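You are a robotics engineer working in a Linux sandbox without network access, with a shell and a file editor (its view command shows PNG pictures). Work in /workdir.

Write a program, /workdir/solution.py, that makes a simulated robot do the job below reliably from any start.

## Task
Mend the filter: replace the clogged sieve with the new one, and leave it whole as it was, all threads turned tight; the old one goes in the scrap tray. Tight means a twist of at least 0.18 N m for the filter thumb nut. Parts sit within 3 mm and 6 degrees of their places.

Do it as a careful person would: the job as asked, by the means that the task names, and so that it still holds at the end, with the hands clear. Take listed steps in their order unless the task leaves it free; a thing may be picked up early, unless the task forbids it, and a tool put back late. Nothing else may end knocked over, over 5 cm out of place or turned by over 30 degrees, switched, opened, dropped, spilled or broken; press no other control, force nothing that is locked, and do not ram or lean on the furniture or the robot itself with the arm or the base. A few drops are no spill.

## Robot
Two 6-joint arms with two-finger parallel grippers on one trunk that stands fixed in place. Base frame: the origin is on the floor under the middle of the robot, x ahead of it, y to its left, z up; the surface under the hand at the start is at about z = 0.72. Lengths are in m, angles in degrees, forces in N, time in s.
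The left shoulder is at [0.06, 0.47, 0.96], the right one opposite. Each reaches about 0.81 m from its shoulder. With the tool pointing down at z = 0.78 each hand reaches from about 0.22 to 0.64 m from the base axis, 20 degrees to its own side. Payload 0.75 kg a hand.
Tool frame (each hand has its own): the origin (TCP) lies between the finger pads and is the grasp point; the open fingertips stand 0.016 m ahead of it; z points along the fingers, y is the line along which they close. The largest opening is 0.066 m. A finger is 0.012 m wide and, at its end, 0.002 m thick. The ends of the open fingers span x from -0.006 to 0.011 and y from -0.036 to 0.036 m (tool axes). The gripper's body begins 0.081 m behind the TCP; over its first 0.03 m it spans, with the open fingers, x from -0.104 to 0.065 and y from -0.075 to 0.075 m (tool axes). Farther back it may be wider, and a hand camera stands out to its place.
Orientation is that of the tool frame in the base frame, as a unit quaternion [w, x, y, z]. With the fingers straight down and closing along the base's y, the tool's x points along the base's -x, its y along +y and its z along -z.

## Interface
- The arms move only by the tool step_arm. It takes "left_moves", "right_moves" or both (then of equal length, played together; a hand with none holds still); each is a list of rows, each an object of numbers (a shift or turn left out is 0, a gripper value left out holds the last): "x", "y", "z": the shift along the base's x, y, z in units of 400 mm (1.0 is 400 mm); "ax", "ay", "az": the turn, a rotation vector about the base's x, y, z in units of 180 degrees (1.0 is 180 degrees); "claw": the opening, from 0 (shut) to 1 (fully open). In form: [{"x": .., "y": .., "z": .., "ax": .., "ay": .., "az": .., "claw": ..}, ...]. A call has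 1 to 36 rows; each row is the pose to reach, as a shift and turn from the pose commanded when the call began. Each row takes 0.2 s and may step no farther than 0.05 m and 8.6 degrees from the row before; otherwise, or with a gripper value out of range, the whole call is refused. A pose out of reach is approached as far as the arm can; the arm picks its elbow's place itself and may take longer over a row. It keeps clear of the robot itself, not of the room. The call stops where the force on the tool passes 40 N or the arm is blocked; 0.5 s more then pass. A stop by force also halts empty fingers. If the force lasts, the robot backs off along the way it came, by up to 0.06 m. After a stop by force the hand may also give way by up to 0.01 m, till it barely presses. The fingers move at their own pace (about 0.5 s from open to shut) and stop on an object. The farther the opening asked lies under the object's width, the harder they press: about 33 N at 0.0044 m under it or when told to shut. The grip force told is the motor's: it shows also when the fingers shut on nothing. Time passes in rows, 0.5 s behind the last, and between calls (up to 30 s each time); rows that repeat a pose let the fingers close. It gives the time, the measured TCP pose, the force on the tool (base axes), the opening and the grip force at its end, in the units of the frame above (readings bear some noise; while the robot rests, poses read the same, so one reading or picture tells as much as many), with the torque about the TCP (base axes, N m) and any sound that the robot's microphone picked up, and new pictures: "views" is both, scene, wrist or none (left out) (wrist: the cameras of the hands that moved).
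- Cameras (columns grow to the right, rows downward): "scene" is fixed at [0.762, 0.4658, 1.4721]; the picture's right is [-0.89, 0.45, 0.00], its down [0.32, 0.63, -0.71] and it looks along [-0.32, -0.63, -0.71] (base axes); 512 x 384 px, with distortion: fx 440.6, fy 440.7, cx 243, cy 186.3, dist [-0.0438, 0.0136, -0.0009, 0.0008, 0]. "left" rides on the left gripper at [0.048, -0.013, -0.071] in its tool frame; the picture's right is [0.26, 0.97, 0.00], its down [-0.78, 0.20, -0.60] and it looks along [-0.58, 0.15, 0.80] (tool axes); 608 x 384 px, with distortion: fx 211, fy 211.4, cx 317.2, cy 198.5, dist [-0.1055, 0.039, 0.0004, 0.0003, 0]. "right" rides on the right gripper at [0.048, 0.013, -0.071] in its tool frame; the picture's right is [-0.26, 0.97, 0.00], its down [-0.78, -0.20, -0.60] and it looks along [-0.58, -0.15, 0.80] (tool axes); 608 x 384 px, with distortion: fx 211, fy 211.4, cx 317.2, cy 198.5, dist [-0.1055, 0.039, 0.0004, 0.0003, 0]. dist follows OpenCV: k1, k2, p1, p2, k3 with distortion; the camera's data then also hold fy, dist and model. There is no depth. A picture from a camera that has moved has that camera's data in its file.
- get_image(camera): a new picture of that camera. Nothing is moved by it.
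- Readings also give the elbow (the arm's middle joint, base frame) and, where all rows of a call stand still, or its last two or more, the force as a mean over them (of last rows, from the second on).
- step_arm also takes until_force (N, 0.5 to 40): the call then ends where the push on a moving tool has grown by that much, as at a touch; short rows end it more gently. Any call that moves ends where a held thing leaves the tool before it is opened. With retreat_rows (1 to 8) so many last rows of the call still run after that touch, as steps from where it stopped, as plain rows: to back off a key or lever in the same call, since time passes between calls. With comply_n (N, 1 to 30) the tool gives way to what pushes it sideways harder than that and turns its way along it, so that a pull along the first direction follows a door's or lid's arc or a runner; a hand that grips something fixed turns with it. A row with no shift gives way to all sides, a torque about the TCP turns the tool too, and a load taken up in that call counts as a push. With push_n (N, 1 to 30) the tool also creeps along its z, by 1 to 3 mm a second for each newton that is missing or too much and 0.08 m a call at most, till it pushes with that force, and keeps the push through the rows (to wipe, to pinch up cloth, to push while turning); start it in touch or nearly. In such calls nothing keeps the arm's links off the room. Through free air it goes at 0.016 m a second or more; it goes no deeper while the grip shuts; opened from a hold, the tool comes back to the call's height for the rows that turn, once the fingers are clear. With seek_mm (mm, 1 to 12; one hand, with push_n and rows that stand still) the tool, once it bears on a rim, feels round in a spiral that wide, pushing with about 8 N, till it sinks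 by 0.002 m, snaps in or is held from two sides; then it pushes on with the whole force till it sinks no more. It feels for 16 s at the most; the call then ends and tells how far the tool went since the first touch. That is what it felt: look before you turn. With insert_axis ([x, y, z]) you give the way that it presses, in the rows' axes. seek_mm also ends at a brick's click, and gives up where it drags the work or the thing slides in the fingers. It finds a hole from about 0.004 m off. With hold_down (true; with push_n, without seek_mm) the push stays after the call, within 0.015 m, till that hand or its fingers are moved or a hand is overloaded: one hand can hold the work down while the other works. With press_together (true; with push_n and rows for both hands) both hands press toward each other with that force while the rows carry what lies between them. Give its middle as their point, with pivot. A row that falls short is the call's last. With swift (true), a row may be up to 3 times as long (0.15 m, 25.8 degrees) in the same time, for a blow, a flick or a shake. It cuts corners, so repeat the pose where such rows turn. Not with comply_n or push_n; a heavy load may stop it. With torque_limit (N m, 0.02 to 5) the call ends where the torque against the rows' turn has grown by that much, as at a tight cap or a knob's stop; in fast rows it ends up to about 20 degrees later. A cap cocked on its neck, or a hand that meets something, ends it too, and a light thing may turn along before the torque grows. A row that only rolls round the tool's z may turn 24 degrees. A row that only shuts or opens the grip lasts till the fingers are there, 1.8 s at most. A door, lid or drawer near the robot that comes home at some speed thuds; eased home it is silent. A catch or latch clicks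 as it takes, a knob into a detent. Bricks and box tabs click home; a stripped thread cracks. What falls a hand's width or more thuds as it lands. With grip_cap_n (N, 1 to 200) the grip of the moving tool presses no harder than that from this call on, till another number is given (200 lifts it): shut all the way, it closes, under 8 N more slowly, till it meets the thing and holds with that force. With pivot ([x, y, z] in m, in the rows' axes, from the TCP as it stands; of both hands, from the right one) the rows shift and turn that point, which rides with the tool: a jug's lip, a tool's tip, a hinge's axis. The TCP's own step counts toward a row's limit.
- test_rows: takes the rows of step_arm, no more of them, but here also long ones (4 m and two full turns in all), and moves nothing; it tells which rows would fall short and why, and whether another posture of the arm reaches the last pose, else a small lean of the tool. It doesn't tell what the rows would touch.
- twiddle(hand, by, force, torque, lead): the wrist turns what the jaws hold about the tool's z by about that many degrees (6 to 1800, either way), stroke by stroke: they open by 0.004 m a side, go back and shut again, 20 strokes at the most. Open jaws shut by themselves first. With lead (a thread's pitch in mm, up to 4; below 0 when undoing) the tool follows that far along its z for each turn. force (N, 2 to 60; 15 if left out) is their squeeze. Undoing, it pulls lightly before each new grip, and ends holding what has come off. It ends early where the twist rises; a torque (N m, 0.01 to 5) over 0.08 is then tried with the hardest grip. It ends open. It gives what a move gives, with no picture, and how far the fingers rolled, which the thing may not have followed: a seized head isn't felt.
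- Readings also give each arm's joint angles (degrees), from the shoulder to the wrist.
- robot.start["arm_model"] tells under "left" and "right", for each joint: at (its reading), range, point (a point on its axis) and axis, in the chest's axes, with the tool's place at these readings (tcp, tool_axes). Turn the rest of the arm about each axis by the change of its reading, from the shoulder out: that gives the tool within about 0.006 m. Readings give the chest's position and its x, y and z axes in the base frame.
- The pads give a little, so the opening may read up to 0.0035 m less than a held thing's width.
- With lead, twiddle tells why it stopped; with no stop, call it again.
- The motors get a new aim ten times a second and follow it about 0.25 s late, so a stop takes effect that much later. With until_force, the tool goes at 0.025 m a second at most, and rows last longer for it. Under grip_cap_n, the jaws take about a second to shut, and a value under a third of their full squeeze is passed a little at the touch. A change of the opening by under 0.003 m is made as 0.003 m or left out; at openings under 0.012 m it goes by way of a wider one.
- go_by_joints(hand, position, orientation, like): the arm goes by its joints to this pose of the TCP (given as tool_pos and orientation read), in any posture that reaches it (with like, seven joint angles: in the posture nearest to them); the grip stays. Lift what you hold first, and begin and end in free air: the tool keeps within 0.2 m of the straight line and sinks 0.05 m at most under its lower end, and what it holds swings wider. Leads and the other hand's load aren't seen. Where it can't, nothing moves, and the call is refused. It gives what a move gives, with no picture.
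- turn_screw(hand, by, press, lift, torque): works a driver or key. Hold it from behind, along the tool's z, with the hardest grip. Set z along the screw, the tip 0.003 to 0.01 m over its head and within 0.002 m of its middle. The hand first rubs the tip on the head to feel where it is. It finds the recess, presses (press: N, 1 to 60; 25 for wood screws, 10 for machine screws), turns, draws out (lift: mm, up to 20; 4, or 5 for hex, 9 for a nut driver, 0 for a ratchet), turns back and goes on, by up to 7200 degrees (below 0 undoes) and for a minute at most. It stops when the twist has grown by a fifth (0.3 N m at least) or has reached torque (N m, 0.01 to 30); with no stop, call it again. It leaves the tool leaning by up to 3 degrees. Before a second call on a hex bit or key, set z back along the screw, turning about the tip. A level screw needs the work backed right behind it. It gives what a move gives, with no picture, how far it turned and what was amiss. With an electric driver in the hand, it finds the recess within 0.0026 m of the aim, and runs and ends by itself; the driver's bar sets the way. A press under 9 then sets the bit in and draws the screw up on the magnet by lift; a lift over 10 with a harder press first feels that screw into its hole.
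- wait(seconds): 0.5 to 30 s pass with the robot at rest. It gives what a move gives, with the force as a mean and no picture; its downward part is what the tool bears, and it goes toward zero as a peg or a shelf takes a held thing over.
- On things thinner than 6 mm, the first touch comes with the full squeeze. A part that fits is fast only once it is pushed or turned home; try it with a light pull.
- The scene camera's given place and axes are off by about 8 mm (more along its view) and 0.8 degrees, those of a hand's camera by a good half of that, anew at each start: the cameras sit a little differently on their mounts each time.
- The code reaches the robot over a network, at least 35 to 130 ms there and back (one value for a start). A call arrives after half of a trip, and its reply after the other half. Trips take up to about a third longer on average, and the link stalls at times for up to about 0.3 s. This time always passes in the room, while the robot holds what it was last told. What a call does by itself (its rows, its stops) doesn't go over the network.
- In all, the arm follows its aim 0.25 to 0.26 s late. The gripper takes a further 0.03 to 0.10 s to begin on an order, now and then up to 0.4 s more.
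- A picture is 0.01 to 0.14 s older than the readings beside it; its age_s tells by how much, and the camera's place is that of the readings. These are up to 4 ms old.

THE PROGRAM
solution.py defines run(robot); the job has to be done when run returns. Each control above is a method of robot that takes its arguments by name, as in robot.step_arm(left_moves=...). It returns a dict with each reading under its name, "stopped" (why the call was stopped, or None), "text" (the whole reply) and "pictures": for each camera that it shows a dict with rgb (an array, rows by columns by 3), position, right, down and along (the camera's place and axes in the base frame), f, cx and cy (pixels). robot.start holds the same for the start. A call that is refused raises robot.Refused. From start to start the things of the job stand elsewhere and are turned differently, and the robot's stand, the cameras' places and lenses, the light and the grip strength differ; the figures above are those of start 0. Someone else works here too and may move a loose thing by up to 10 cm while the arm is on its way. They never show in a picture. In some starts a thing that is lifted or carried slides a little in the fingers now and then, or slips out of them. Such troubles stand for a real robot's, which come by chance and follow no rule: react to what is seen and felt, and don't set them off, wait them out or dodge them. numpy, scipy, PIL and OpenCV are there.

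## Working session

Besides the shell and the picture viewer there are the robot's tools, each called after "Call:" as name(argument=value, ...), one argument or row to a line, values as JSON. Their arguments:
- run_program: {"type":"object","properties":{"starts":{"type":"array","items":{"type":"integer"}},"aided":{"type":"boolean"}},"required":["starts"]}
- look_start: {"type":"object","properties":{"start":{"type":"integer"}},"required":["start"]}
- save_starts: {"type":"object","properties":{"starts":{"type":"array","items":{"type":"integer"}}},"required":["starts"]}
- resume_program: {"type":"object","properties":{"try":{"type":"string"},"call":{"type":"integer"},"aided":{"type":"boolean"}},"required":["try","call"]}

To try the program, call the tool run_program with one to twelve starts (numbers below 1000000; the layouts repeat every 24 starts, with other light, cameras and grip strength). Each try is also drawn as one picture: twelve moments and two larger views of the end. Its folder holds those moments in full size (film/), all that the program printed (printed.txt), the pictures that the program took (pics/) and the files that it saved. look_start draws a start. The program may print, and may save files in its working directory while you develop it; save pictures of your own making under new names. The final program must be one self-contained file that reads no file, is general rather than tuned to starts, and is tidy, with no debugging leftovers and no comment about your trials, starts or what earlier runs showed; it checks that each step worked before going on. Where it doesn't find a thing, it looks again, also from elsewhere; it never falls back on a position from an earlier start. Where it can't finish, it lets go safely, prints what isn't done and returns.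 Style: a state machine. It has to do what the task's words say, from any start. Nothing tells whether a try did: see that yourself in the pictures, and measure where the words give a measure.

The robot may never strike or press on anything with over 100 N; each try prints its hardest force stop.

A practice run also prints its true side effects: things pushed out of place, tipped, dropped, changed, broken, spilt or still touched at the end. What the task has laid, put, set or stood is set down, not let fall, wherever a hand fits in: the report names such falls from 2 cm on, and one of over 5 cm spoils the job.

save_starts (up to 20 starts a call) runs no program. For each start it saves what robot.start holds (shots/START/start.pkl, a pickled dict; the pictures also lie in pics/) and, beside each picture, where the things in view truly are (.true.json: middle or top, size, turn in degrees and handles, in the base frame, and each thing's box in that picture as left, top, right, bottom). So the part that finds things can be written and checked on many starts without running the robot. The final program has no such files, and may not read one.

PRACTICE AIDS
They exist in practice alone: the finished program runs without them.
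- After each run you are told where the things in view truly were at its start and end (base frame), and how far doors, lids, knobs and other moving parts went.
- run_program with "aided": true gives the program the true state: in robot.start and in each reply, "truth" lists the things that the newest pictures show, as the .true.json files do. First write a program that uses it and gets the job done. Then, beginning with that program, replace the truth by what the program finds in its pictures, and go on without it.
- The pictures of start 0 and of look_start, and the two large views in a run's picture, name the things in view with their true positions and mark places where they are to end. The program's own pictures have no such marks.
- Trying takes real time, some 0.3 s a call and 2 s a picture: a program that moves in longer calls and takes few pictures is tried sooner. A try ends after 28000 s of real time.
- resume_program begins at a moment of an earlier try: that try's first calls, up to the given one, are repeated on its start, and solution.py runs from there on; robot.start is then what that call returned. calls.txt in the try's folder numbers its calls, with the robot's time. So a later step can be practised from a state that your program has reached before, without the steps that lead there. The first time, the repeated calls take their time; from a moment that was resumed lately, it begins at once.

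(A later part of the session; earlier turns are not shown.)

```bash
cd /workdir; ls; wc -l src/*.py; cat dev/lg.sh; dev/lg.sh 040_start3 "track\|sink\|choose" 160 | tail -120
```

```text
__pycache__
build.sh
dev
mont.py
pics
runs
shots
solution.py
src
start0
tmp
  131 src/10_geometry.py
  353 src/20_vision.py
  181 src/30_parts.py
  290 src/40_arm.py
  215 src/50_scene.py
  569 src/60_job.py
 1739 total
#!/bin/bash
# lg.sh run [grep -v pattern] [width]
grep -v "${2:-^$}" /workdir/runs/$1/log.txt | sed 's/q0.00 n0//; s/[][,()]/ /g; s/thumb //' | tr -s ' ' | cut -c1-${3:-150}
== 818 t1169 tighten nut +0.06 1s 
== 818 t1169 tighten nut +0.06 1s 
 820 l nut 0.2 q0.88 n66 -0.2 0.2 -0.2 | -0.0 0.0 -0.0 o45.5 F 12.4 -7.0 -1.5 Mz -0.13 0.506 0.197 0.824 -85.0 0 
 824 l nut 0.2 q0.82 n66 -0.1 0.3 -0.3 | -0.0 0.0 -0.0 o45.5 F -2.1 1.1 -1.8 Mz 0.02 0.506 0.197 0.824 -85.0 0 
 828 l grasped 0.4 askew 0 -0.4 0.0 2.6 | -0.3 -0.4 -0.1 o25.5 F 2.9 -1.6 2.9 Mz -0.01 0.506 0.197 0.824 -85.0 0 
 831 l roll -137 lag 0.50 g32.2 o24.8 F 11.0 -5.5 1.7 Mz 0.11 0.506 0.197 0.824 -95.0 0 
 832 l roll -127 lag 0.80 g31.1 o24.8 F 4.8 -3.4 0.5 Mz 0.13 0.506 0.197 0.824 -104.0 0 
 833 l roll -117 lag 0.50 g31.1 o24.8 F 6.4 -4.2 1.0 Mz 0.08 0.506 0.197 0.823 -115.0 0 
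 834 l roll -107 lag 0.50 g31.9 o24.8 F -7.4 3.7 -3.4 Mz 0.12 0.506 0.197 0.823 -125.0 0 
 835 l roll -97 lag 0.60 g31.4 o24.8 F 0.1 -0.9 -0.3 Mz 0.15 0.506 0.197 0.823 -135.0 0 
 836 l roll -87 lag 0.50 g31.3 o24.8 F -3.6 1.6 -1.8 Mz 0.1 0.506 0.197 0.823 -145.0 0 
 837 l roll -77 lag 0.60 g32.0 o24.8 F -11.7 7.1 -4.2 Mz 0.12 0.506 0.197 0.823 -155.0 0 
 838 l roll -67 lag 0.90 g31.1 o24.8 F 1.3 -0.7 0.3 Mz 0.16 0.506 0.197 0.823 -165.0 0 
 839 l roll -57 lag 0.50 g31.3 o24.8 F -5.1 2.9 -2.8 Mz 0.13 0.506 0.197 0.823 -175.0 0 
 840 l roll -47 lag 0.90 g31.6 o24.8 F 6.6 -3.6 0.8 Mz 0.18 0.506 0.197 0.823 175.0 0 
 841 l roll -37 lag 0.90 g31.6 o24.8 F -1.8 0.8 -1.3 Mz 0.27 0.506 0.197 0.823 165.0 0 
 842 l roll -33 lag 0.90 g31.2 o24.8 F -11.3 6.5 -5.1 Mz 0.29 0.506 0.197 0.823 161.0 0 
 843 l roll -29 lag 1.00 g31.3 o24.8 F 1.9 -1.9 -1.4 Mz 0.39 0.506 0.197 0.823 158.0 0 
 844 l roll -25 lag 1.30 g31.6 o24.8 F 2.8 -2.3 -2.0 Mz 0.34 0.506 0.197 0.823 154.0 0 
 845 l roll -21 lag 1.10 g31.4 o24.8 F 3.0 -2.2 -0.1 Mz 0.43 0.506 0.197 0.823 150.0 0 
 846 l roll -17 lag 1.30 g31.6 o24.8 F 2.3 -0.9 -0.4 Mz 0.45 0.506 0.197 0.823 147.0 0 
 847 l roll -13 lag 1.40 g31.3 o24.8 F 3.3 -2.9 -1.0 Mz 0.54 0.506 0.197 0.823 143.0 0 
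 'time_s: 1205.3' 
== 849 t1208 tighten nut -0.06 1s 
 851 l nut 0.2 q0.86 n66 -0.5 0.1 1.7 | 0.0 0.0 -0.0 o44.8 F -13.8 13.2 -2.1 Mz -0.09 0.482 0.08 0.824 31.0 0 
 855 l nut 0.3 q0.90 n66 -0.5 -0.1 1.2 | -0.0 -0.0 0.0 o44.8 F -9.7 8.4 -1.3 Mz -0.03 0.482 0.08 0.824 31.0 0 
 858 l grasped 0.9 askew 0 1.5 0.2 2.9 | -0.7 -0.2 0.3 o25.5 F -12.0 10.4 -0.3 Mz 0.05 0.482 0.08 0.824 31.0 0 
 861 l roll -130 lag 0.60 g31.7 o24.8 F 8.8 -8.9 1.5 Mz 0.24 0.482 0.08 0.824 21.0 0 
 862 l roll -126 lag 0.60 g31.8 o24.8 F -15.0 12.9 -4.4 Mz 0.26 0.482 0.08 0.824 17.0 0 
 863 l roll -122 lag 0.60 g31.2 o24.8 F -3.9 1.9 -2.2 Mz 0.2 0.482 0.08 0.824 13.0 0 
 864 l roll -112 lag 0.50 g31.1 o24.8 F -0.3 -1.6 0.2 Mz 0.21 0.482 0.08 0.824 3.0 0 
 865 l roll -102 lag 0.60 g31.2 o24.8 F -13.2 11.4 -3.5 Mz 0.27 0.482 0.08 0.824 -6.0 0 
 866 l roll -98 lag 0.70 g31.2 o24.8 F -14.4 12.1 -3.0 Mz 0.23 0.482 0.08 0.824 -10.0 0 
 867 l roll -94 lag 0.90 g31.3 o24.8 F -6.7 5.0 -1.6 Mz 0.19 0.482 0.08 0.824 -14.0 0 
 868 l roll -84 lag 0.90 g31.3 o24.8 F 9.1 -9.6 2.8 Mz 0.27 0.482 0.08 0.824 -24.0 0 
 869 l roll -80 lag 0.50 g30.8 o24.8 F 10.6 -12.0 3.1 Mz 0.25 0.482 0.08 0.824 -28.0 0 
 870 l roll -76 lag 0.60 g31.6 o24.8 F 11.1 -10.9 3.2 Mz 0.26 0.482 0.08 0.824 -32.0 0 
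 871 l roll -72 lag 0.70 g31.6 o24.8 F 4.2 -4.1 1.6 Mz 0.31 0.482 0.08 0.824 -36.0 0 
 872 l roll -68 lag 1.10 g31.4 o24.8 F 2.9 -3.3 1.4 Mz 0.29 0.482 0.08 0.824 -39.0 0 
 873 l roll -64 lag 1.10 g31.6 o24.8 F 2.8 -3.7 1.0 Mz 0.34 0.482 0.08 0.824 -43.0 0 
 874 l roll -60 lag 0.90 g31.3 o24.8 F 0.5 -1.7 2.2 Mz 0.32 0.483 0.08 0.824 -47.0 0 
 875 l roll -56 lag 0.70 g31.5 o24.8 F 2.1 -2.3 1.9 Mz 0.34 0.483 0.08 0.824 -51.0 0 
 876 l roll -52 lag 1.00 g31.8 o24.8 F 2.5 -3.3 2.2 Mz 0.3 0.483 0.079 0.824 -55.0 0 
 877 l roll -48 lag 0.80 g31.5 o24.8 F -12.6 10.1 -0.6 Mz 0.33 0.483 0.079 0.824 -59.0 0 
 878 l roll -44 lag 1.10 g31.5 o24.8 F -10.5 8.6 -1.8 Mz 0.34 0.483 0.079 0.824 -63.0 0 
 879 l roll -40 lag 0.90 g31.4 o24.8 F -11.6 9.4 -1.2 Mz 0.32 0.483 0.079 0.824 -66.0 0 
 880 l roll -36 lag 0.80 g31.4 o24.8 F -13.7 11.8 -1.6 Mz 0.35 0.483 0.079 0.824 -70.0 0 
 881 l roll -32 lag 1.00 g31.8 o24.8 F -3.1 2.3 -1.2 Mz 0.42 0.483 0.079 0.824 -74.0 0 
 882 l roll -28 lag 1.00 g31.9 o24.8 F -5.9 4.6 -1.4 Mz 0.39 0.483 0.079 0.824 -78.0 0 
 883 l roll -24 lag 1.30 g31.4 o24.8 F -18.5 16.6 -3.4 Mz 0.42 0.483 0.079 0.824 -81.0 0 
 884 l roll -20 lag 1.00 g32.2 o24.8 F -19.3 17.3 -3.8 Mz 0.46 0.483 0.079 0.824 -85.0 0 
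 885 l roll -16 lag 1.30 g31.3 o24.8 F -18.0 16.2 -4.0 Mz 0.45 0.483 0.079 0.824 -89.0 0 
 886 l roll -12 lag 1.10 g31.9 o24.8 F 8.0 -7.4 3.7 Mz 0.47 0.483 0.079 0.824 -93.0 0 
 887 l roll -8 lag 1.30 g32.5 o25.2 F -17.0 15.4 -4.3 Mz 0.49 0.483 0.079 0.824 -96.0 0 
 'time_s: 1250.9' 
== 889 t1254 tighten nut +0.06 1s 
 891 l nut 0.2 q0.91 n66 -0.0 0.2 -0.3 | -0.1 -0.0 -0.0 o45.1 F 13.0 -8.3 -1.4 Mz -0.13 0.506 0.197 0.823 144.0 0 
 895 l nut 0.2 q0.87 n66 -0.0 0.4 -0.3 | -0.0 0.1 0.0 o45.1 F 2.9 -2.0 -1.3 Mz 0.0 0.506 0.197 0.823 144.0 0 
 898 l grasped 0.8 askew 0 -0.2 0.3 1.6 | -0.1 -0.1 0.2 o25.5 F -8.5 5.4 1.0 Mz 0.05 0.506 0.197 0.823 144.0 0 
 901 l roll -140 lag 1.20 g32.8 o25.9 F 3.7 -2.8 0.8 Mz 0.52 0.506 0.197 0.823 144.0 0 
 902 l roll -136 lag 1.30 g33.0 o25.9 F -2.7 0.2 -5.7 Mz 0.58 0.506 0.197 0.823 144.0 0 
 903 l roll -132 lag 0.40 g32.9 o25.9 F 1.6 -2.4 -4.1 Mz 0.17 0.506 0.197 0.823 144.0 0 
 904 l roll -122 lag 0.60 g28.9 o24.1 F 0.8 -3.0 -2.5 Mz 0.23 0.506 0.197 0.823 144.0 0 
 905 l roll -118 lag 1.00 g26.7 o23.4 F 5.8 -5.9 -2.4 Mz 0.22 0.506 0.197 0.823 144.0 0 
 906 l roll -114 lag 1.00 g31.3 o22.7 F 5.3 -6.2 -2.0 Mz 0.33 0.506 0.197 0.823 144.0 0 
 907 l roll -110 lag -0.00 g28.5 o17.8 F 9.5 -9.3 -1.3 Mz 0.04 0.506 0.197 0.823 144.0 0 
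STOPPED 908 stopped in row 2 left hand : the held thing left the tool; the commanded pose is now the measured one
Setback: stopped in row 2 left hand : the held thing left the tool; the commanded pose is now the measured one
== 908 t1280 recover nut +0.06 2s 
```

```bash
cd /workdir; cat src/10_geometry.py src/30_parts.py
```

```text
import itertools
from dataclasses import dataclass, replace
from functools import cached_property

import cv2
import numpy as np
from scipy.optimize import least_squares
from scipy.spatial.transform import Rotation

# --------------------------------------------------------------------------------------
# Geometry. Poses are 4 x 4 matrices, lengths are metres, angles are degrees.
# --------------------------------------------------------------------------------------

UP = np.array([0.0, 0.0, 1.0])


def pose(rotation=np.eye(3), position=(0, 0, 0)):
    matrix = np.eye(4)
    matrix[:3, :3], matrix[:3, 3] = rotation, position
    return matrix


def shift(x=0.0, y=0.0, z=0.0):
    return pose(position=(x, y, z))


def rot_y(angle):
    c, s = np.cos(np.radians(angle)), np.sin(np.radians(angle))
    return np.array([[c, 0, s], [0, 1, 0], [-s, 0, c]])


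def rot_z(angle):
    c, s = np.cos(np.radians(angle)), np.sin(np.radians(angle))
    return np.array([[c, -s, 0], [s, c, 0], [0, 0, 1]])


def from_vector(turn):
    return Rotation.from_rotvec(turn, degrees=True).as_matrix()


def to_vector(rotation):
    return Rotation.from_matrix(rotation).as_rotvec(degrees=True)


def twist(values):
    """The pose for three shifts and a rotation vector."""
    return pose(from_vector(values[3:]), values[:3])


def untwist(matrix):
    return np.r_[matrix[:3, 3], to_vector(matrix[:3, :3])]


def inverse(matrix):
    return pose(matrix[:3, :3].T, -matrix[:3, :3].T @ matrix[:3, 3])


def apply(matrix, points):
    return np.asarray(points) @ matrix[:3, :3].T + matrix[:3, 3]


def unit(vectors):
    return vectors / np.maximum(np.linalg.norm(vectors, axis=-1, keepdims=True), 1e-12)


def heading(vector):
    return float(np.degrees(np.arctan2(vector[1], vector[0])))


def wrap(angle, period=360.0):
    return (angle + period / 2) % period - period / 2


def tilt(matrix):
    return float(np.degrees(np.arccos(np.clip(matrix[2, 2], -1, 1))))


def levelled(matrix, point, height):
    """The upright pose at this height that agrees with `matrix` at one of its points."""
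    result = pose(rot_z(heading(matrix[:3, 0])), (0, 0, height))
    result[:2, 3] = (apply(matrix, point) - apply(result, point))[:2]
    return result


def apart(a, b):
    """The level distance between two poses."""
    return float(np.linalg.norm(a[:2, 3] - b[:2, 3]))


def hand_pose(position, yaw, lean=0.0):
    """Fingers down, the camera looking towards `yaw`, the tips swung that way by `lean`."""
    return pose(rot_z(yaw) @ rot_y(180 - lean), position)


# The arm: base turn, shoulder, elbow, forearm roll, wrist pitch, wrist roll.
UPPER_ARM = np.array([0.0595, 0.0, 0.3])
FOREARM = 0.3
WRIST_TO_TCP = 0.1998
REACH = 0.590


def forward(shoulder, q):
    upper = rot_z(q[0]) @ rot_y(q[1])
    fore = upper @ rot_y(q[2])
    hand = fore @ rot_z(q[3]) @ rot_y(q[4]) @ rot_z(q[5])
    return pose(hand, shoulder + upper @ UPPER_ARM + fore[:, 2] * FOREARM
                + hand[:, 2] * WRIST_TO_TCP)


def backward(shoulder, tool):
    wrist = tool[:3, 3] - tool[:3, 2] * WRIST_TO_TCP - shoulder
    upper, crook = np.linalg.norm(UPPER_ARM), np.arctan2(UPPER_ARM[0], UPPER_ARM[2])
    bend = np.arccos(np.clip((wrist @ wrist - upper ** 2 - FOREARM ** 2)
                             / (2 * upper * FOREARM), -1, 1))
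    rise = (np.arctan2(np.hypot(*wrist[:2]), wrist[2])
            - np.arctan2(FOREARM * np.sin(bend), upper + FOREARM * np.cos(bend)))
    base, pitch, elbow = heading(wrist), np.degrees(rise - crook), np.degrees(bend + crook)
    rest = (rot_z(base) @ rot_y(pitch + elbow)).T @ tool[:3, :3]
    return np.array([base, pitch, elbow, heading(rest[:2, 2]), tilt(rest),
                     heading((-rest[2, 0], rest[2, 1]))])


def jacobian(kinematics, q, point=np.zeros(3)):
    """Motion of a point of the tool, and the tool's turn, for one degree of each joint."""
    here = kinematics(q)
    columns = []
    for step in np.eye(6) * 0.01:
        there = kinematics(q + step)
        columns.append(np.r_[apply(there, point) - apply(here, point),
                             to_vector(there[:3, :3] @ here[:3, :3].T)] / 0.01)
    return np.array(columns).T


# --------------------------------------------------------------------------------------
# The things. Each has its origin in the middle of its foot.
# --------------------------------------------------------------------------------------

BOARD_TOP, TABLE_TOP = 0.728, 0.72
STUD_X, STUD_TOP, CUP_TOP = 0.06, 0.105, 0.045
TIP = 0.016                                 # the fingertips stand this far ahead of the TCP


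@dataclass
class Block:
    """An upright box with round corners: the room that a thing takes."""
    half_x: float
    half_y: float
    radius: float
    bottom: float
    top: float
    x: float = 0.0

    def level_gap(self, xy):
        over = np.abs(xy - (self.x, 0)) - (self.half_x - self.radius, self.half_y - self.radius)
        return (np.linalg.norm(np.maximum(over, 0), axis=-1)
                + np.minimum(over.max(-1), 0) - self.radius)

    def gap(self, points):
        level = self.level_gap(points[..., :2])
        height = np.maximum(points[..., 2] - self.top, self.bottom - points[..., 2])
        return np.where((level > 0) & (height > 0), np.hypot(level, height),
                        np.maximum(level, height))

    def points(self):
        """Points on its top and down its sides."""
        xy = np.stack(np.meshgrid(*(np.linspace(-half, half, int(half / 0.005) + 2)
                                    for half in (self.half_x, self.half_y))), -1).reshape(-1, 2)
        gaps = self.level_gap(xy + (self.x, 0))
        edge = np.r_[xy[np.abs(gaps) < 1e-6], oblong(self.half_x, self.half_y, self.radius)]
        layers = [(xy[gaps < -1e-6], self.top)]
        layers += [(edge, z) for z in np.arange(self.top, self.bottom, -0.015)]
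        return np.concatenate([np.c_[xy, np.full(len(xy), z)] for xy, z in layers]) + (self.x, 0, 0)


def drum(radius, bottom, top, x=0.0):
    return Block(radius, radius, radius, bottom, top, x)


def rim(radius, height, far=None, near=None, opaque=False):
    return Prism(circle(radius, count=24), height - 1e-4, height, far, near, opaque=opaque)


def moved(model, x=0.0, y=0.0, z=0.0):
    return [Prism(s.outline + (x, y), s.bottom + z, s.top + z, s.far, s.near, s.foot, s.side,
                  s.opaque, s.step) for s in model]


@dataclass(eq=False)
class Kind:
    model: list             # its edges
    holes: list             # more edges, which show while nothing passes through it
    bulk: list              # the room that it takes
    colour: str
    patch: float            # the height at which its colour fills its outline
    width: float = 0.0      # between the fingers
    tips: float = 0.0       # the height of the fingertips when it is held
    force: float = 33.0     # of the grip
    gates: tuple = ()       # heights over the board at which its foot enters something
    seat: float = 0.0       # the height of its foot over the board when it is fitted

    @property
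    def round(self):
        return self.bulk[0].half_x == self.bulk[0].half_y

    @property
    def opening(self):
        return self.width + 0.018


def sieve(colour):
    return Kind([Prism(circle(0.0197), 0.003, 0.0228, far=OCHRE, foot=OCHRE, side=OCHRE),
                 Prism(circle(0.0058, count=16), 0.023, 0.0515, far=OCHRE, side=OCHRE)],
                [rim(0.0179, 0.0226, DARK, DARK, opaque=True)],
                [drum(0.02, 0, 0.023), drum(0.006, 0, 0.054)], colour, 0.018,
                width=0.012, tips=0.031, gates=(CUP_TOP,), seat=0.016)


OLD_SIEVE, NEW_SIEVE = sieve("brown"), sieve("yellow")
RING = Kind([Prism(circle(0.0234), 0.006, 0.0149, far=BLUE, foot=BLUE, side=BLUE)],
            [rim(0.0065, 0.016, YELLOW, YELLOW)], [drum(0.0235, 0, 0.016)], "blue", 0.014,
            width=0.047, tips=0.007, force=20, gates=(0.070, CUP_TOP), seat=0.039)
DOME = Kind([Prism(circle(0.0281, count=24), 0, 0.056, foot=LIGHT, opaque=False, step=0.01),
             Prism(circle(0.011), 0.06, 0.0737, far=CREAM, foot=CREAM, side=CREAM)],
            [rim(0.0284, 0.056, GLASS, GLASS, opaque=True)],
            [drum(0.0285, 0, 0.06), drum(0.011, 0, 0.076)], "glass", 0.04,
            width=0.022, tips=0.063, gates=(0.055, CUP_TOP), seat=0.016)
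BAR = Kind([Prism(oblong(0.0748, 0.0158, 0.010), 0.0016, 0.0112, far=DARK, foot=DARK)],
           [rim(0.0122, 0.0107, near=LIGHT), rim(0.0122, 0.0013, far=LIGHT)],
           [Block(0.075, 0.016, 0.01, 0, 0.012)], "black", 0.01,
           width=0.032, tips=0.003, gates=(STUD_TOP, 0.092), seat=0.076)
NUT = Kind([Prism(circle(0.0135), 0.005, 0.0142, far=RED, foot=RED, side=RED)],
           [rim(0.0041, 0.0152, CYAN, CYAN)], [drum(0.014, 0, 0.015)], "red", 0.012,
           width=0.027, tips=0.004, gates=(STUD_TOP,), seat=0.088)
FLATS, FACET = 0.0255, 45                   # the nut is an octagon, this wide across its flats
PITCH, THREAD = 0.00125, 0.0075             # it leaves its thread this far over its seat
TRAY = Kind([Prism(oblong(0.0645, 0.0545, 0.012), 0.02, 0.025, far=RED, near=RED, opaque=False)],
            [], [Block(0.065, 0.055, 0.012, 0, 0.025)], "red", 0.022)
TRAY_FLOOR = 0.004
BOARD = Block(0.29, 0.16, 0.001, -0.008, 0)

PLATE = [Prism(oblong(0.0849, 0.0449, 0.002, 2), 0, 0.014, far=DARK)]
STUDS = [Prism(circle(0.004, x, 12), 0.014, STUD_TOP) for x in (-STUD_X, STUD_X)]
CUP = [Prism(circle(0.0297), 0.014, 0.016, far=DARK, near=DARK),
       Prism(circle(0.025), 0.016, CUP_TOP, foot=LIGHT), rim(0.02115, CUP_TOP, DARK, DARK, True)]
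HOUSING_BULK = [Block(0.085, 0.045, 0.002, 0, 0.014), Block(0.036, 0.068, 0.002, 0, 0.014),
                drum(0.0255, 0, CUP_TOP), drum(0.004, 0, STUD_TOP, -STUD_X),
                drum(0.004, 0, STUD_TOP, STUD_X)]
UNDER_BAR = [Prism(circle(0.0285), 0.016, 0.070), Prism(circle(0.0109), 0.076, 0.090, far=LIGHT)]


def spot_filter(shot, middle, half):
    """Likely poses of the whole filter: two red nuts on a black bar with a white knob."""
    plan, yaws, scores = Plan(middle, half, 0.003), np.arange(0, 180, 5), []
    maps = {name: cv2.GaussianBlur(plan.paint([shot], BOARD_TOP + 0.093, name)[0], (0, 0), 1.3)
            for name in ("red", "black", "white")}
    marks = [("red", -0.06), ("black", -0.03), ("white", 0.0), ("black", 0.03), ("red", 0.06)]
    for yaw in yaws:
        along = rot_z(yaw)[:2, :1] / plan.cell
        scores.append(np.prod([0.1 + cv2.warpAffine(maps[name], np.c_[np.eye(2), -x * along],
                                                    maps[name].shape) for name, x in marks], 0))
    return plan.peaks(scores, yaws, BOARD_TOP, 3, 0.04)


def spot_board(shots, housing):
    """The white board under the housing; its y points away from the robot."""
    plan, yaws = Plan(housing[:3, 3], 0.48, 0.005), np.arange(-180, 0, 1.5)
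    white = plan.paint(shots, BOARD_TOP - 0.002, "white")[0]
    table = plan.paint(shots, BOARD_TOP - 0.002, "table")[0]
    scores = plan.match(white - table, table - 0.5 * white, BOARD, 0.014, yaws)
    for yaw, score in zip(yaws, scores):
        score[BOARD.level_gap((housing[:2, 3] - plan.xy) @ rot_z(yaw)[:2, :2]) > -0.03] = -9
    return plan.peaks(scores, yaws, BOARD_TOP, 1)[0]


def spot(shots, kind, middle, half, allowed):
    """Likely poses of a thing that stands on the board, where `allowed` admits them."""
    plan = Plan(middle, half, min(kind.bulk[0].half_y / 8, 0.004))
    colour, shown = plan.paint(shots, BOARD_TOP + kind.patch, kind.colour)
    yaws = [0] if kind.round else np.arange(0, 180, 5)
    scores = plan.match(np.where(shown, 1.6 * colour, 0.4), shown * -0.8 * colour + 0.4,
                        kind.bulk[0], 0.6 * kind.bulk[0].half_y, yaws)
    return plan.peaks(np.where(allowed(plan.xy), scores, -9), yaws, BOARD_TOP, 3)


def finger_corners(side, opening, back):
    """The four corners of a finger's cross-section at a distance `back` from its tip."""
    inner = opening / 2
    return np.array([(x, side * y, TIP - back)
                     for x in (-0.0014 - 0.365 * back, 0.0081 + 0.213 * back)
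                     for y in (inner, inner + 0.0028 + 0.413 * back)])


def hand_gap(points, opening):
    """The least distance of points, given in the tool's frame, from fingers, camera and body."""
    x, y, back = points[:, 0], np.abs(points[:, 1]), TIP - points[:, 2]
    aside = y - opening / 2
    solids = [(-back, back - 0.1, x - 0.0081 - 0.213 * back, -0.0014 - 0.365 * back - x,
               -aside, 0.92 * (aside - 0.0028 - 0.413 * back)),
              (0.07 - back, back - 0.15, np.abs(x - 0.05) - 0.03, y - 0.04),
              (0.097 - back, back - 0.15, x - 0.065, -0.104 - x, y - 0.075),
              (0.127 - back, back - 0.3, np.abs(x) - 0.104, y - 0.107)]
    return min(np.max(solid, 0).min() for solid in solids)


def finger_edges(opening):
    lines = []
    for side in (-1, 1):
        tip, low, high = (finger_corners(side, opening, back) for back in (0, 0.002, 0.03))
        lines += [Line(tip[0] + (0.0015, 0, 0), tip[2] - (0.0025, 0, 0), UP, DARK, 6),
                  Line(low[0], high[0] + (0, side * 0.0031, 0), (-1, 0, 0), DARK, 12),
                  Line(low[3], high[3], (1, side, 0), DARK, 12)]
    return lines
```

```bash
cd /workdir; cat src/40_arm.py
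```

```text
# --------------------------------------------------------------------------------------
# The arms: calibration against the pictures, and moves that allow for the joints' friction.
# --------------------------------------------------------------------------------------

FULL_OPENING = 0.066
SCATTER = np.array([0.1, 0.15, 0.2, 0.12, 0.12, 0.15])      # of each joint's move
SWAY = np.c_[np.zeros((6, 3)), circle(1.0, count=6), np.zeros(6)]   # a circle of the wrist


class Interrupted(Exception):
    """The robot ended a move early."""


class Arm:
    def __init__(self, robot, side):
        self.robot, self.side = robot, side
        self.shoulder = np.array([0.06, 0.47 if side == "left" else -0.47, 0.96])
        self.signs = np.array([-1, 1, 1, -1, 1, -1] if side == "left" else [1] * 6)
        self.note(robot.start)
        self.command, self.anchored = self.q, False
        self.droop = np.array([0.0, -1.2, -0.5, 0.0, 0.05, 0.0])
        self.friction = np.array([0.28, 0.77, 0.38, 0.17, 0.16, 0.33])
        self.drag = 3.0                 # the upward force that is read while sinking freely
        self.claw = FULL_OPENING
        self.mount = (inverse(forward(self.shoulder, self.q))
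                      @ Shot(robot.start["pictures"][side]).camera)
        self.errors = np.zeros(15)      # joint zeros, shift of the base, twist of the camera

    # ---- readings

    def note(self, reply):
        """Take in a reply. The joints' readings are refined by the finer one of the TCP."""
        self.reply = reply
        q = np.delete(reply[self.side + "_joint angles"], 2) * self.signs
        rates = jacobian(lambda joints: forward(self.shoulder, joints), q)[:3]
        self.q = q + np.linalg.pinv(rates) @ (reply[self.side + "_tool_pos"]
                                              - forward(self.shoulder, q)[:3, 3])

    @property
    def opening(self):
        return self.reply[self.side + "_opening"]

    @property
    def upthrust(self):
        return self.reply[self.side + "_contact_force"][2]

    @property
    def tool(self):
        return self.tool_at(self.q)

    def tool_at(self, q, errors=None):
        errors = self.errors if errors is None else errors
        return forward(self.shoulder + errors[6:9], q + errors[:6])

    def camera_at(self, q, errors=None):
        errors = self.errors if errors is None else errors
        return self.tool_at(q, errors) @ self.mount @ twist(errors[9:])

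    def joints(self, tool):
        q = backward(self.shoulder + self.errors[6:9], tool) - self.errors[:6]
        q[5] = wrap(q[5])
        return q

    def distance(self, place):
        return float(np.linalg.norm(place[:2, 3] - self.shoulder[:2]))

    def stretch(self, tool):
        """How far the wrist is from the shoulder."""
        return np.linalg.norm(apply(tool, (0, 0, -WRIST_TO_TCP)) - self.shoulder - self.errors[6:9])

    def reaches(self, tool):
        if self.stretch(tool) > REACH:
            return False
        q = self.joints(tool)
        tcp, back = apply(forward(self.shoulder, q), [(0, 0, 0), (-0.104, 0, -0.1)])
        clear_of_trunk = min(tcp[0] - 0.265, back[0] - 0.186) > -0.3 * (tcp[2] - TABLE_TOP - 0.02)
        return (clear_of_trunk and q[1] < 67 and q[2] < 150 and abs(q[3]) < 80
                and 12 < q[4] < 120 and abs(q[5]) < 166)

    def near(self, tool, pivot=0.0):
        """The pose, leaned as far as it takes to reach it about a point ahead of the TCP."""
        point = apply(tool, (0, 0, pivot))
        axis = rot_z(heading(point - self.shoulder))[:, 1]
        for lean in np.arange(0, 60, 1.0):
            leaned = pose(from_vector(-lean * axis) @ tool[:3, :3], point) @ shift(z=-pivot)
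            if self.stretch(leaned) < REACH - 0.002:
                break
        return leaned

    def viewpoint(self, point, distance, roll=0.0, lean=0.0):
        """A pose in which the fingers point at a place."""
        tool = hand_pose(point, heading(point - self.shoulder), lean)
        return self.near(tool @ pose(rot_z(roll), (0, 0, -distance)), distance)

    def look(self):
        picture = self.robot.get_image(camera=self.side)["pictures"][self.side]
        shot = Shot(picture)
        shot.camera = self.camera_at(self.q)
        return shot

    def hide_fingers(self, shot):
        for side in (-1, 1):
            corners = [finger_corners(side, self.opening, back) for back in (0, 0.03, 0.06)]
            shot.hide(apply(self.tool, np.concatenate(corners)), 4)
        return shot

    # ---- moves

    def send(self, commands, **options):
        """One call of step_arm for each 36 joint commands."""
        for first in range(0, len(commands), 36):
            origin, rows = forward(self.shoulder, self.command), []
            for command in commands[first:first + 36]:
                goal = forward(self.shoulder, command)
                values = np.r_[(goal[:3, 3] - origin[:3, 3]) / 0.4,
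                               to_vector(goal[:3, :3] @ origin[:3, :3].T) / 180,
                               np.clip(self.claw / FULL_OPENING, 0, 1)]
                rows.append(dict(zip(("x", "y", "z", "ax", "ay", "az", "claw"), values.tolist())))
            self.note(self.robot.step_arm(**{self.side + "_moves": rows}, **options))
            self.command = np.array(command)
            if self.reply["stopped"] or "out of reach" in self.reply["text"]:
                self.command, self.anchored = self.q, False
                if self.reply["stopped"] or np.abs(self.q - command).max() > 4:
                    raise Interrupted(self.reply["stopped"] or "a pose was out of reach")

    def anchor(self):
        """Command the present pose outright, so that later rows start from a known one."""
        command = self.lead(self.q)
        goal = forward(self.shoulder, command)
        x, y, z, w = Rotation.from_matrix(goal[:3, :3]).as_quat().tolist()
        try:
            self.note(self.robot.go_by_joints(
                hand=self.side, position=goal[:3, 3].tolist(), orientation=[w, x, y, z],
                like=self.reply[self.side + "_joint angles"]))
        except self.robot.Refused:
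            return
        self.command, self.anchored = command, not self.reply["stopped"]

    def lead(self, q, way=0.0):
        """The command that holds the joints at `q`, or brings them there going that way."""
        wrist = forward(np.zeros(3), q) @ shift(z=-WRIST_TO_TCP)
        load = np.eye(6)[1] * (np.hypot(*wrist[:2, 3]) - 0.5)
        return q + self.droop - 2.4 * load + way * (self.friction + 1.1 * load)

    def drive(self, path, free=True, extra=0.0, rests=0):
        """Follow joint positions, each joint led by its friction. `extra` loads the last one."""
        if not self.anchored:
            self.anchor()
        position, way, commands, height = self.q, np.zeros(6), [], self.tool[2, 3]
        for goal in path:
            moves = np.abs(goal - position) > 0.04
            way = np.where(moves, np.sign(goal - position), way)
            position = np.where(moves, goal, position)
            commands.append(self.lead(position, way))
        commands[-1] = commands[-1] + extra
        self.send(self.smooth(commands) + commands[-1:] * rests)
        if free:
            rate = 0.12 if self.stretch(self.tool) < 0.56 else np.array([1, 1, 0, 1, 0, 1]) * 0.08
            surprise = rate * np.clip(np.where(way != 0, position - self.q, 0), -0.6, 0.6)
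            self.droop += surprise
            self.friction = np.clip(self.friction + way * surprise, 0.08, 1.4)
            if self.tool[2, 3] < height - 0.01:
                self.drag += 0.3 * (self.upthrust - self.drag)

    def smooth(self, commands):
        """Split steps that would be too long for a row."""
        result, last = [], self.command
        for command in commands:
            step = untwist(inverse(forward(self.shoulder, last)) @ forward(self.shoulder, command))
            only_rolls = np.abs(command - last)[:5].max() < 1e-9
            turn = max(np.linalg.norm(step[3:]), abs(command[5] - last[5]))
            count = int(np.ceil(max(np.linalg.norm(step[:3]) / 0.04,
                                    turn / (22 if only_rolls else 7.5), 1)))
            result += [last + (command - last) * (k + 1) / count for k in range(count)]
            last = command
        return result

    def line(self, start, end, pace):
        """Joint positions that take the TCP along a straight line."""
        a, b = self.tool_at(start), self.tool_at(end)
        count = int(np.ceil(max(np.linalg.norm(a[:3, 3] - b[:3, 3]) / pace,
                                np.abs(end - start).max() / 7, 1)))
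        path = []
        for share in np.arange(1, count + 1) / count:
            q = start + share * (end - start)
            tool = pose(self.tool_at(q)[:3, :3], a[:3, 3] + share * (b[:3, 3] - a[:3, 3]))
            path.append(self.joints(tool))
            path[-1][5] = q[5] + wrap(path[-1][5] - q[5])
        return path

    def move(self, *goals, pace=0.025, **options):
        path, last = [], self.q
        for goal in goals:
            path += self.line(last, self.joints(goal), pace)
            last = path[-1]
        self.drive(path, **options)

    def settle(self, goal, level=0.0006, height=0.001, turn=1.0, point=np.zeros(3), tries=10):
        """Creep up on a pose, each time with the joints that promise the least error."""
        scale = 1 / np.array([level, level, height, turn, turn, turn])
        subsets = np.array(list(itertools.product((False, True), repeat=6))[1:])
        for attempt in range(tries + 1):
            tool = self.tool
            error = scale * np.r_[apply(goal, point) - apply(tool, point),
                                  to_vector(goal[:3, :3] @ tool[:3, :3].T)]
            worst = max(np.hypot(*error[:2]), abs(error[2]), np.hypot(*error[3:5]), abs(error[5]))
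            if worst < 1 or attempt == tries:
                return worst
            rates = scale[:, None] * jacobian(self.tool_at, self.q, point)
            choices = []
            for subset in subsets:
                step = np.zeros(6)
                step[subset] = np.linalg.lstsq(rates[:, subset], error, rcond=None)[0]
                scatter = ((rates * SCATTER)[:, subset] ** 2).sum()
                cost = ((error - rates @ step) ** 2).sum() + 0.15 * scatter
                choices.append((cost + 0.05 * (step ** 2).sum(), step))
            self.drive([self.q + min(choices, key=lambda choice: choice[0])[1]])

    def sink(self, goal, sway=0.0, step=0.001, push=1.0):
        """Go down to a pose in short steps while the wrist circles by `sway` degrees.
        Returns False as soon as its lag and the force on it tell that it is held up."""
        path = self.line(self.q, self.joints(goal), step)
        way = np.clip((path[-1] - self.q) / 0.4, -1, 1) * (1, 1, 1, not sway, not sway, 1)
        for q in path:
            command = self.lead(q, way)
            self.send(list(command + sway * SWAY) + [command] if sway else [command])
            self.log(q)  # DEV
            lag = self.tool[2, 3] - self.tool_at(q)[2, 3]
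            if lag / 0.004 + (self.upthrust - self.drag) / 6 > push:
                return False
        return True

    def log(self, q):  # DEV
        d = untwist(self.tool @ shift(z=0.04))[:3] - untwist(self.tool_at(q) @ shift(z=0.04))[:3]  # DEV
        print("     sink z%.1f" % ((self.tool[2, 3] - BOARD_TOP) * 1e3), (rot_z(-q[0]) @ d * 1e3).round(1), self.reply[self.side + "_contact_force"])  # DEV

    def roll(self, angle, **options):
        """Turn the wrist alone to this reading while the arm pushes on nothing."""
        relaxed = self.lead(self.q)
        self.send(self.smooth([relaxed, np.r_[relaxed[:5], angle]]), **options)

    def grip(self, opening):
        """Set the fingers while the arm pushes on nothing."""
        self.claw = opening
        self.send(self.smooth([self.lead(self.q)] * 3))

    def clamp(self, force):
        """Shut the fingers with this force and wait for them; returns the opening."""
        self.claw = 0.0
        for _ in range(5):
            before = self.opening
            self.send([self.command] * 3, grip_cap_n=float(force))
            pressing = self.reply[self.side + "_grip_force"] > 0.6 * force
            if pressing and (force > 30 or abs(self.opening - before) < 0.001):
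                break
        return self.opening

    # ---- calibration

    def calibrate(self, sightings, mounts, housing, leeway):
        """Find the arm's errors and the housing's pose that explain the pictures best.

        sightings: (joints, the housing's pose in the camera's frame, information)
        mounts: (the tool's pose in the camera's frame, information)
        leeway: how far the housing may be from where it is believed to be
        """
        likely = np.r_[3, 1.0, 1.0, 4, 4, 4, 0.006, 0.006, 0.004, [0.006] * 3, [0.6] * 3]
        floor = np.diag([0.0003] * 3 + [0.1] * 3) ** 2

        def whiten(information):
            covariance = 4 * np.linalg.inv(information + np.diag([1e3] * 3 + [1e-3] * 3)) + floor
            return np.linalg.cholesky(np.linalg.inv(covariance)).T

        def unpack(x):
            offset = leeway * x[15:]
            return x[:15] * likely, housing @ pose(rot_z(500 * offset[2]), (*offset[:2], 0))

        def residuals(x):
            errors, place = unpack(x)
            misses = [inverse(self.camera_at(q, errors) @ seen) @ place for q, seen, _ in sightings]
            misses += [inverse(self.mount @ twist(errors[9:]) @ seen) for seen, _ in mounts]
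            return np.concatenate([x] + [w @ untwist(miss) for w, miss in zip(weights, misses)])

        weights = [whiten(entry[-1]) for entry in sightings + mounts]
        self.errors, place = unpack(least_squares(
            residuals, np.r_[self.errors / likely, 0, 0, 0], loss="soft_l1", f_scale=2,
            max_nfev=40).x)
        return place
```

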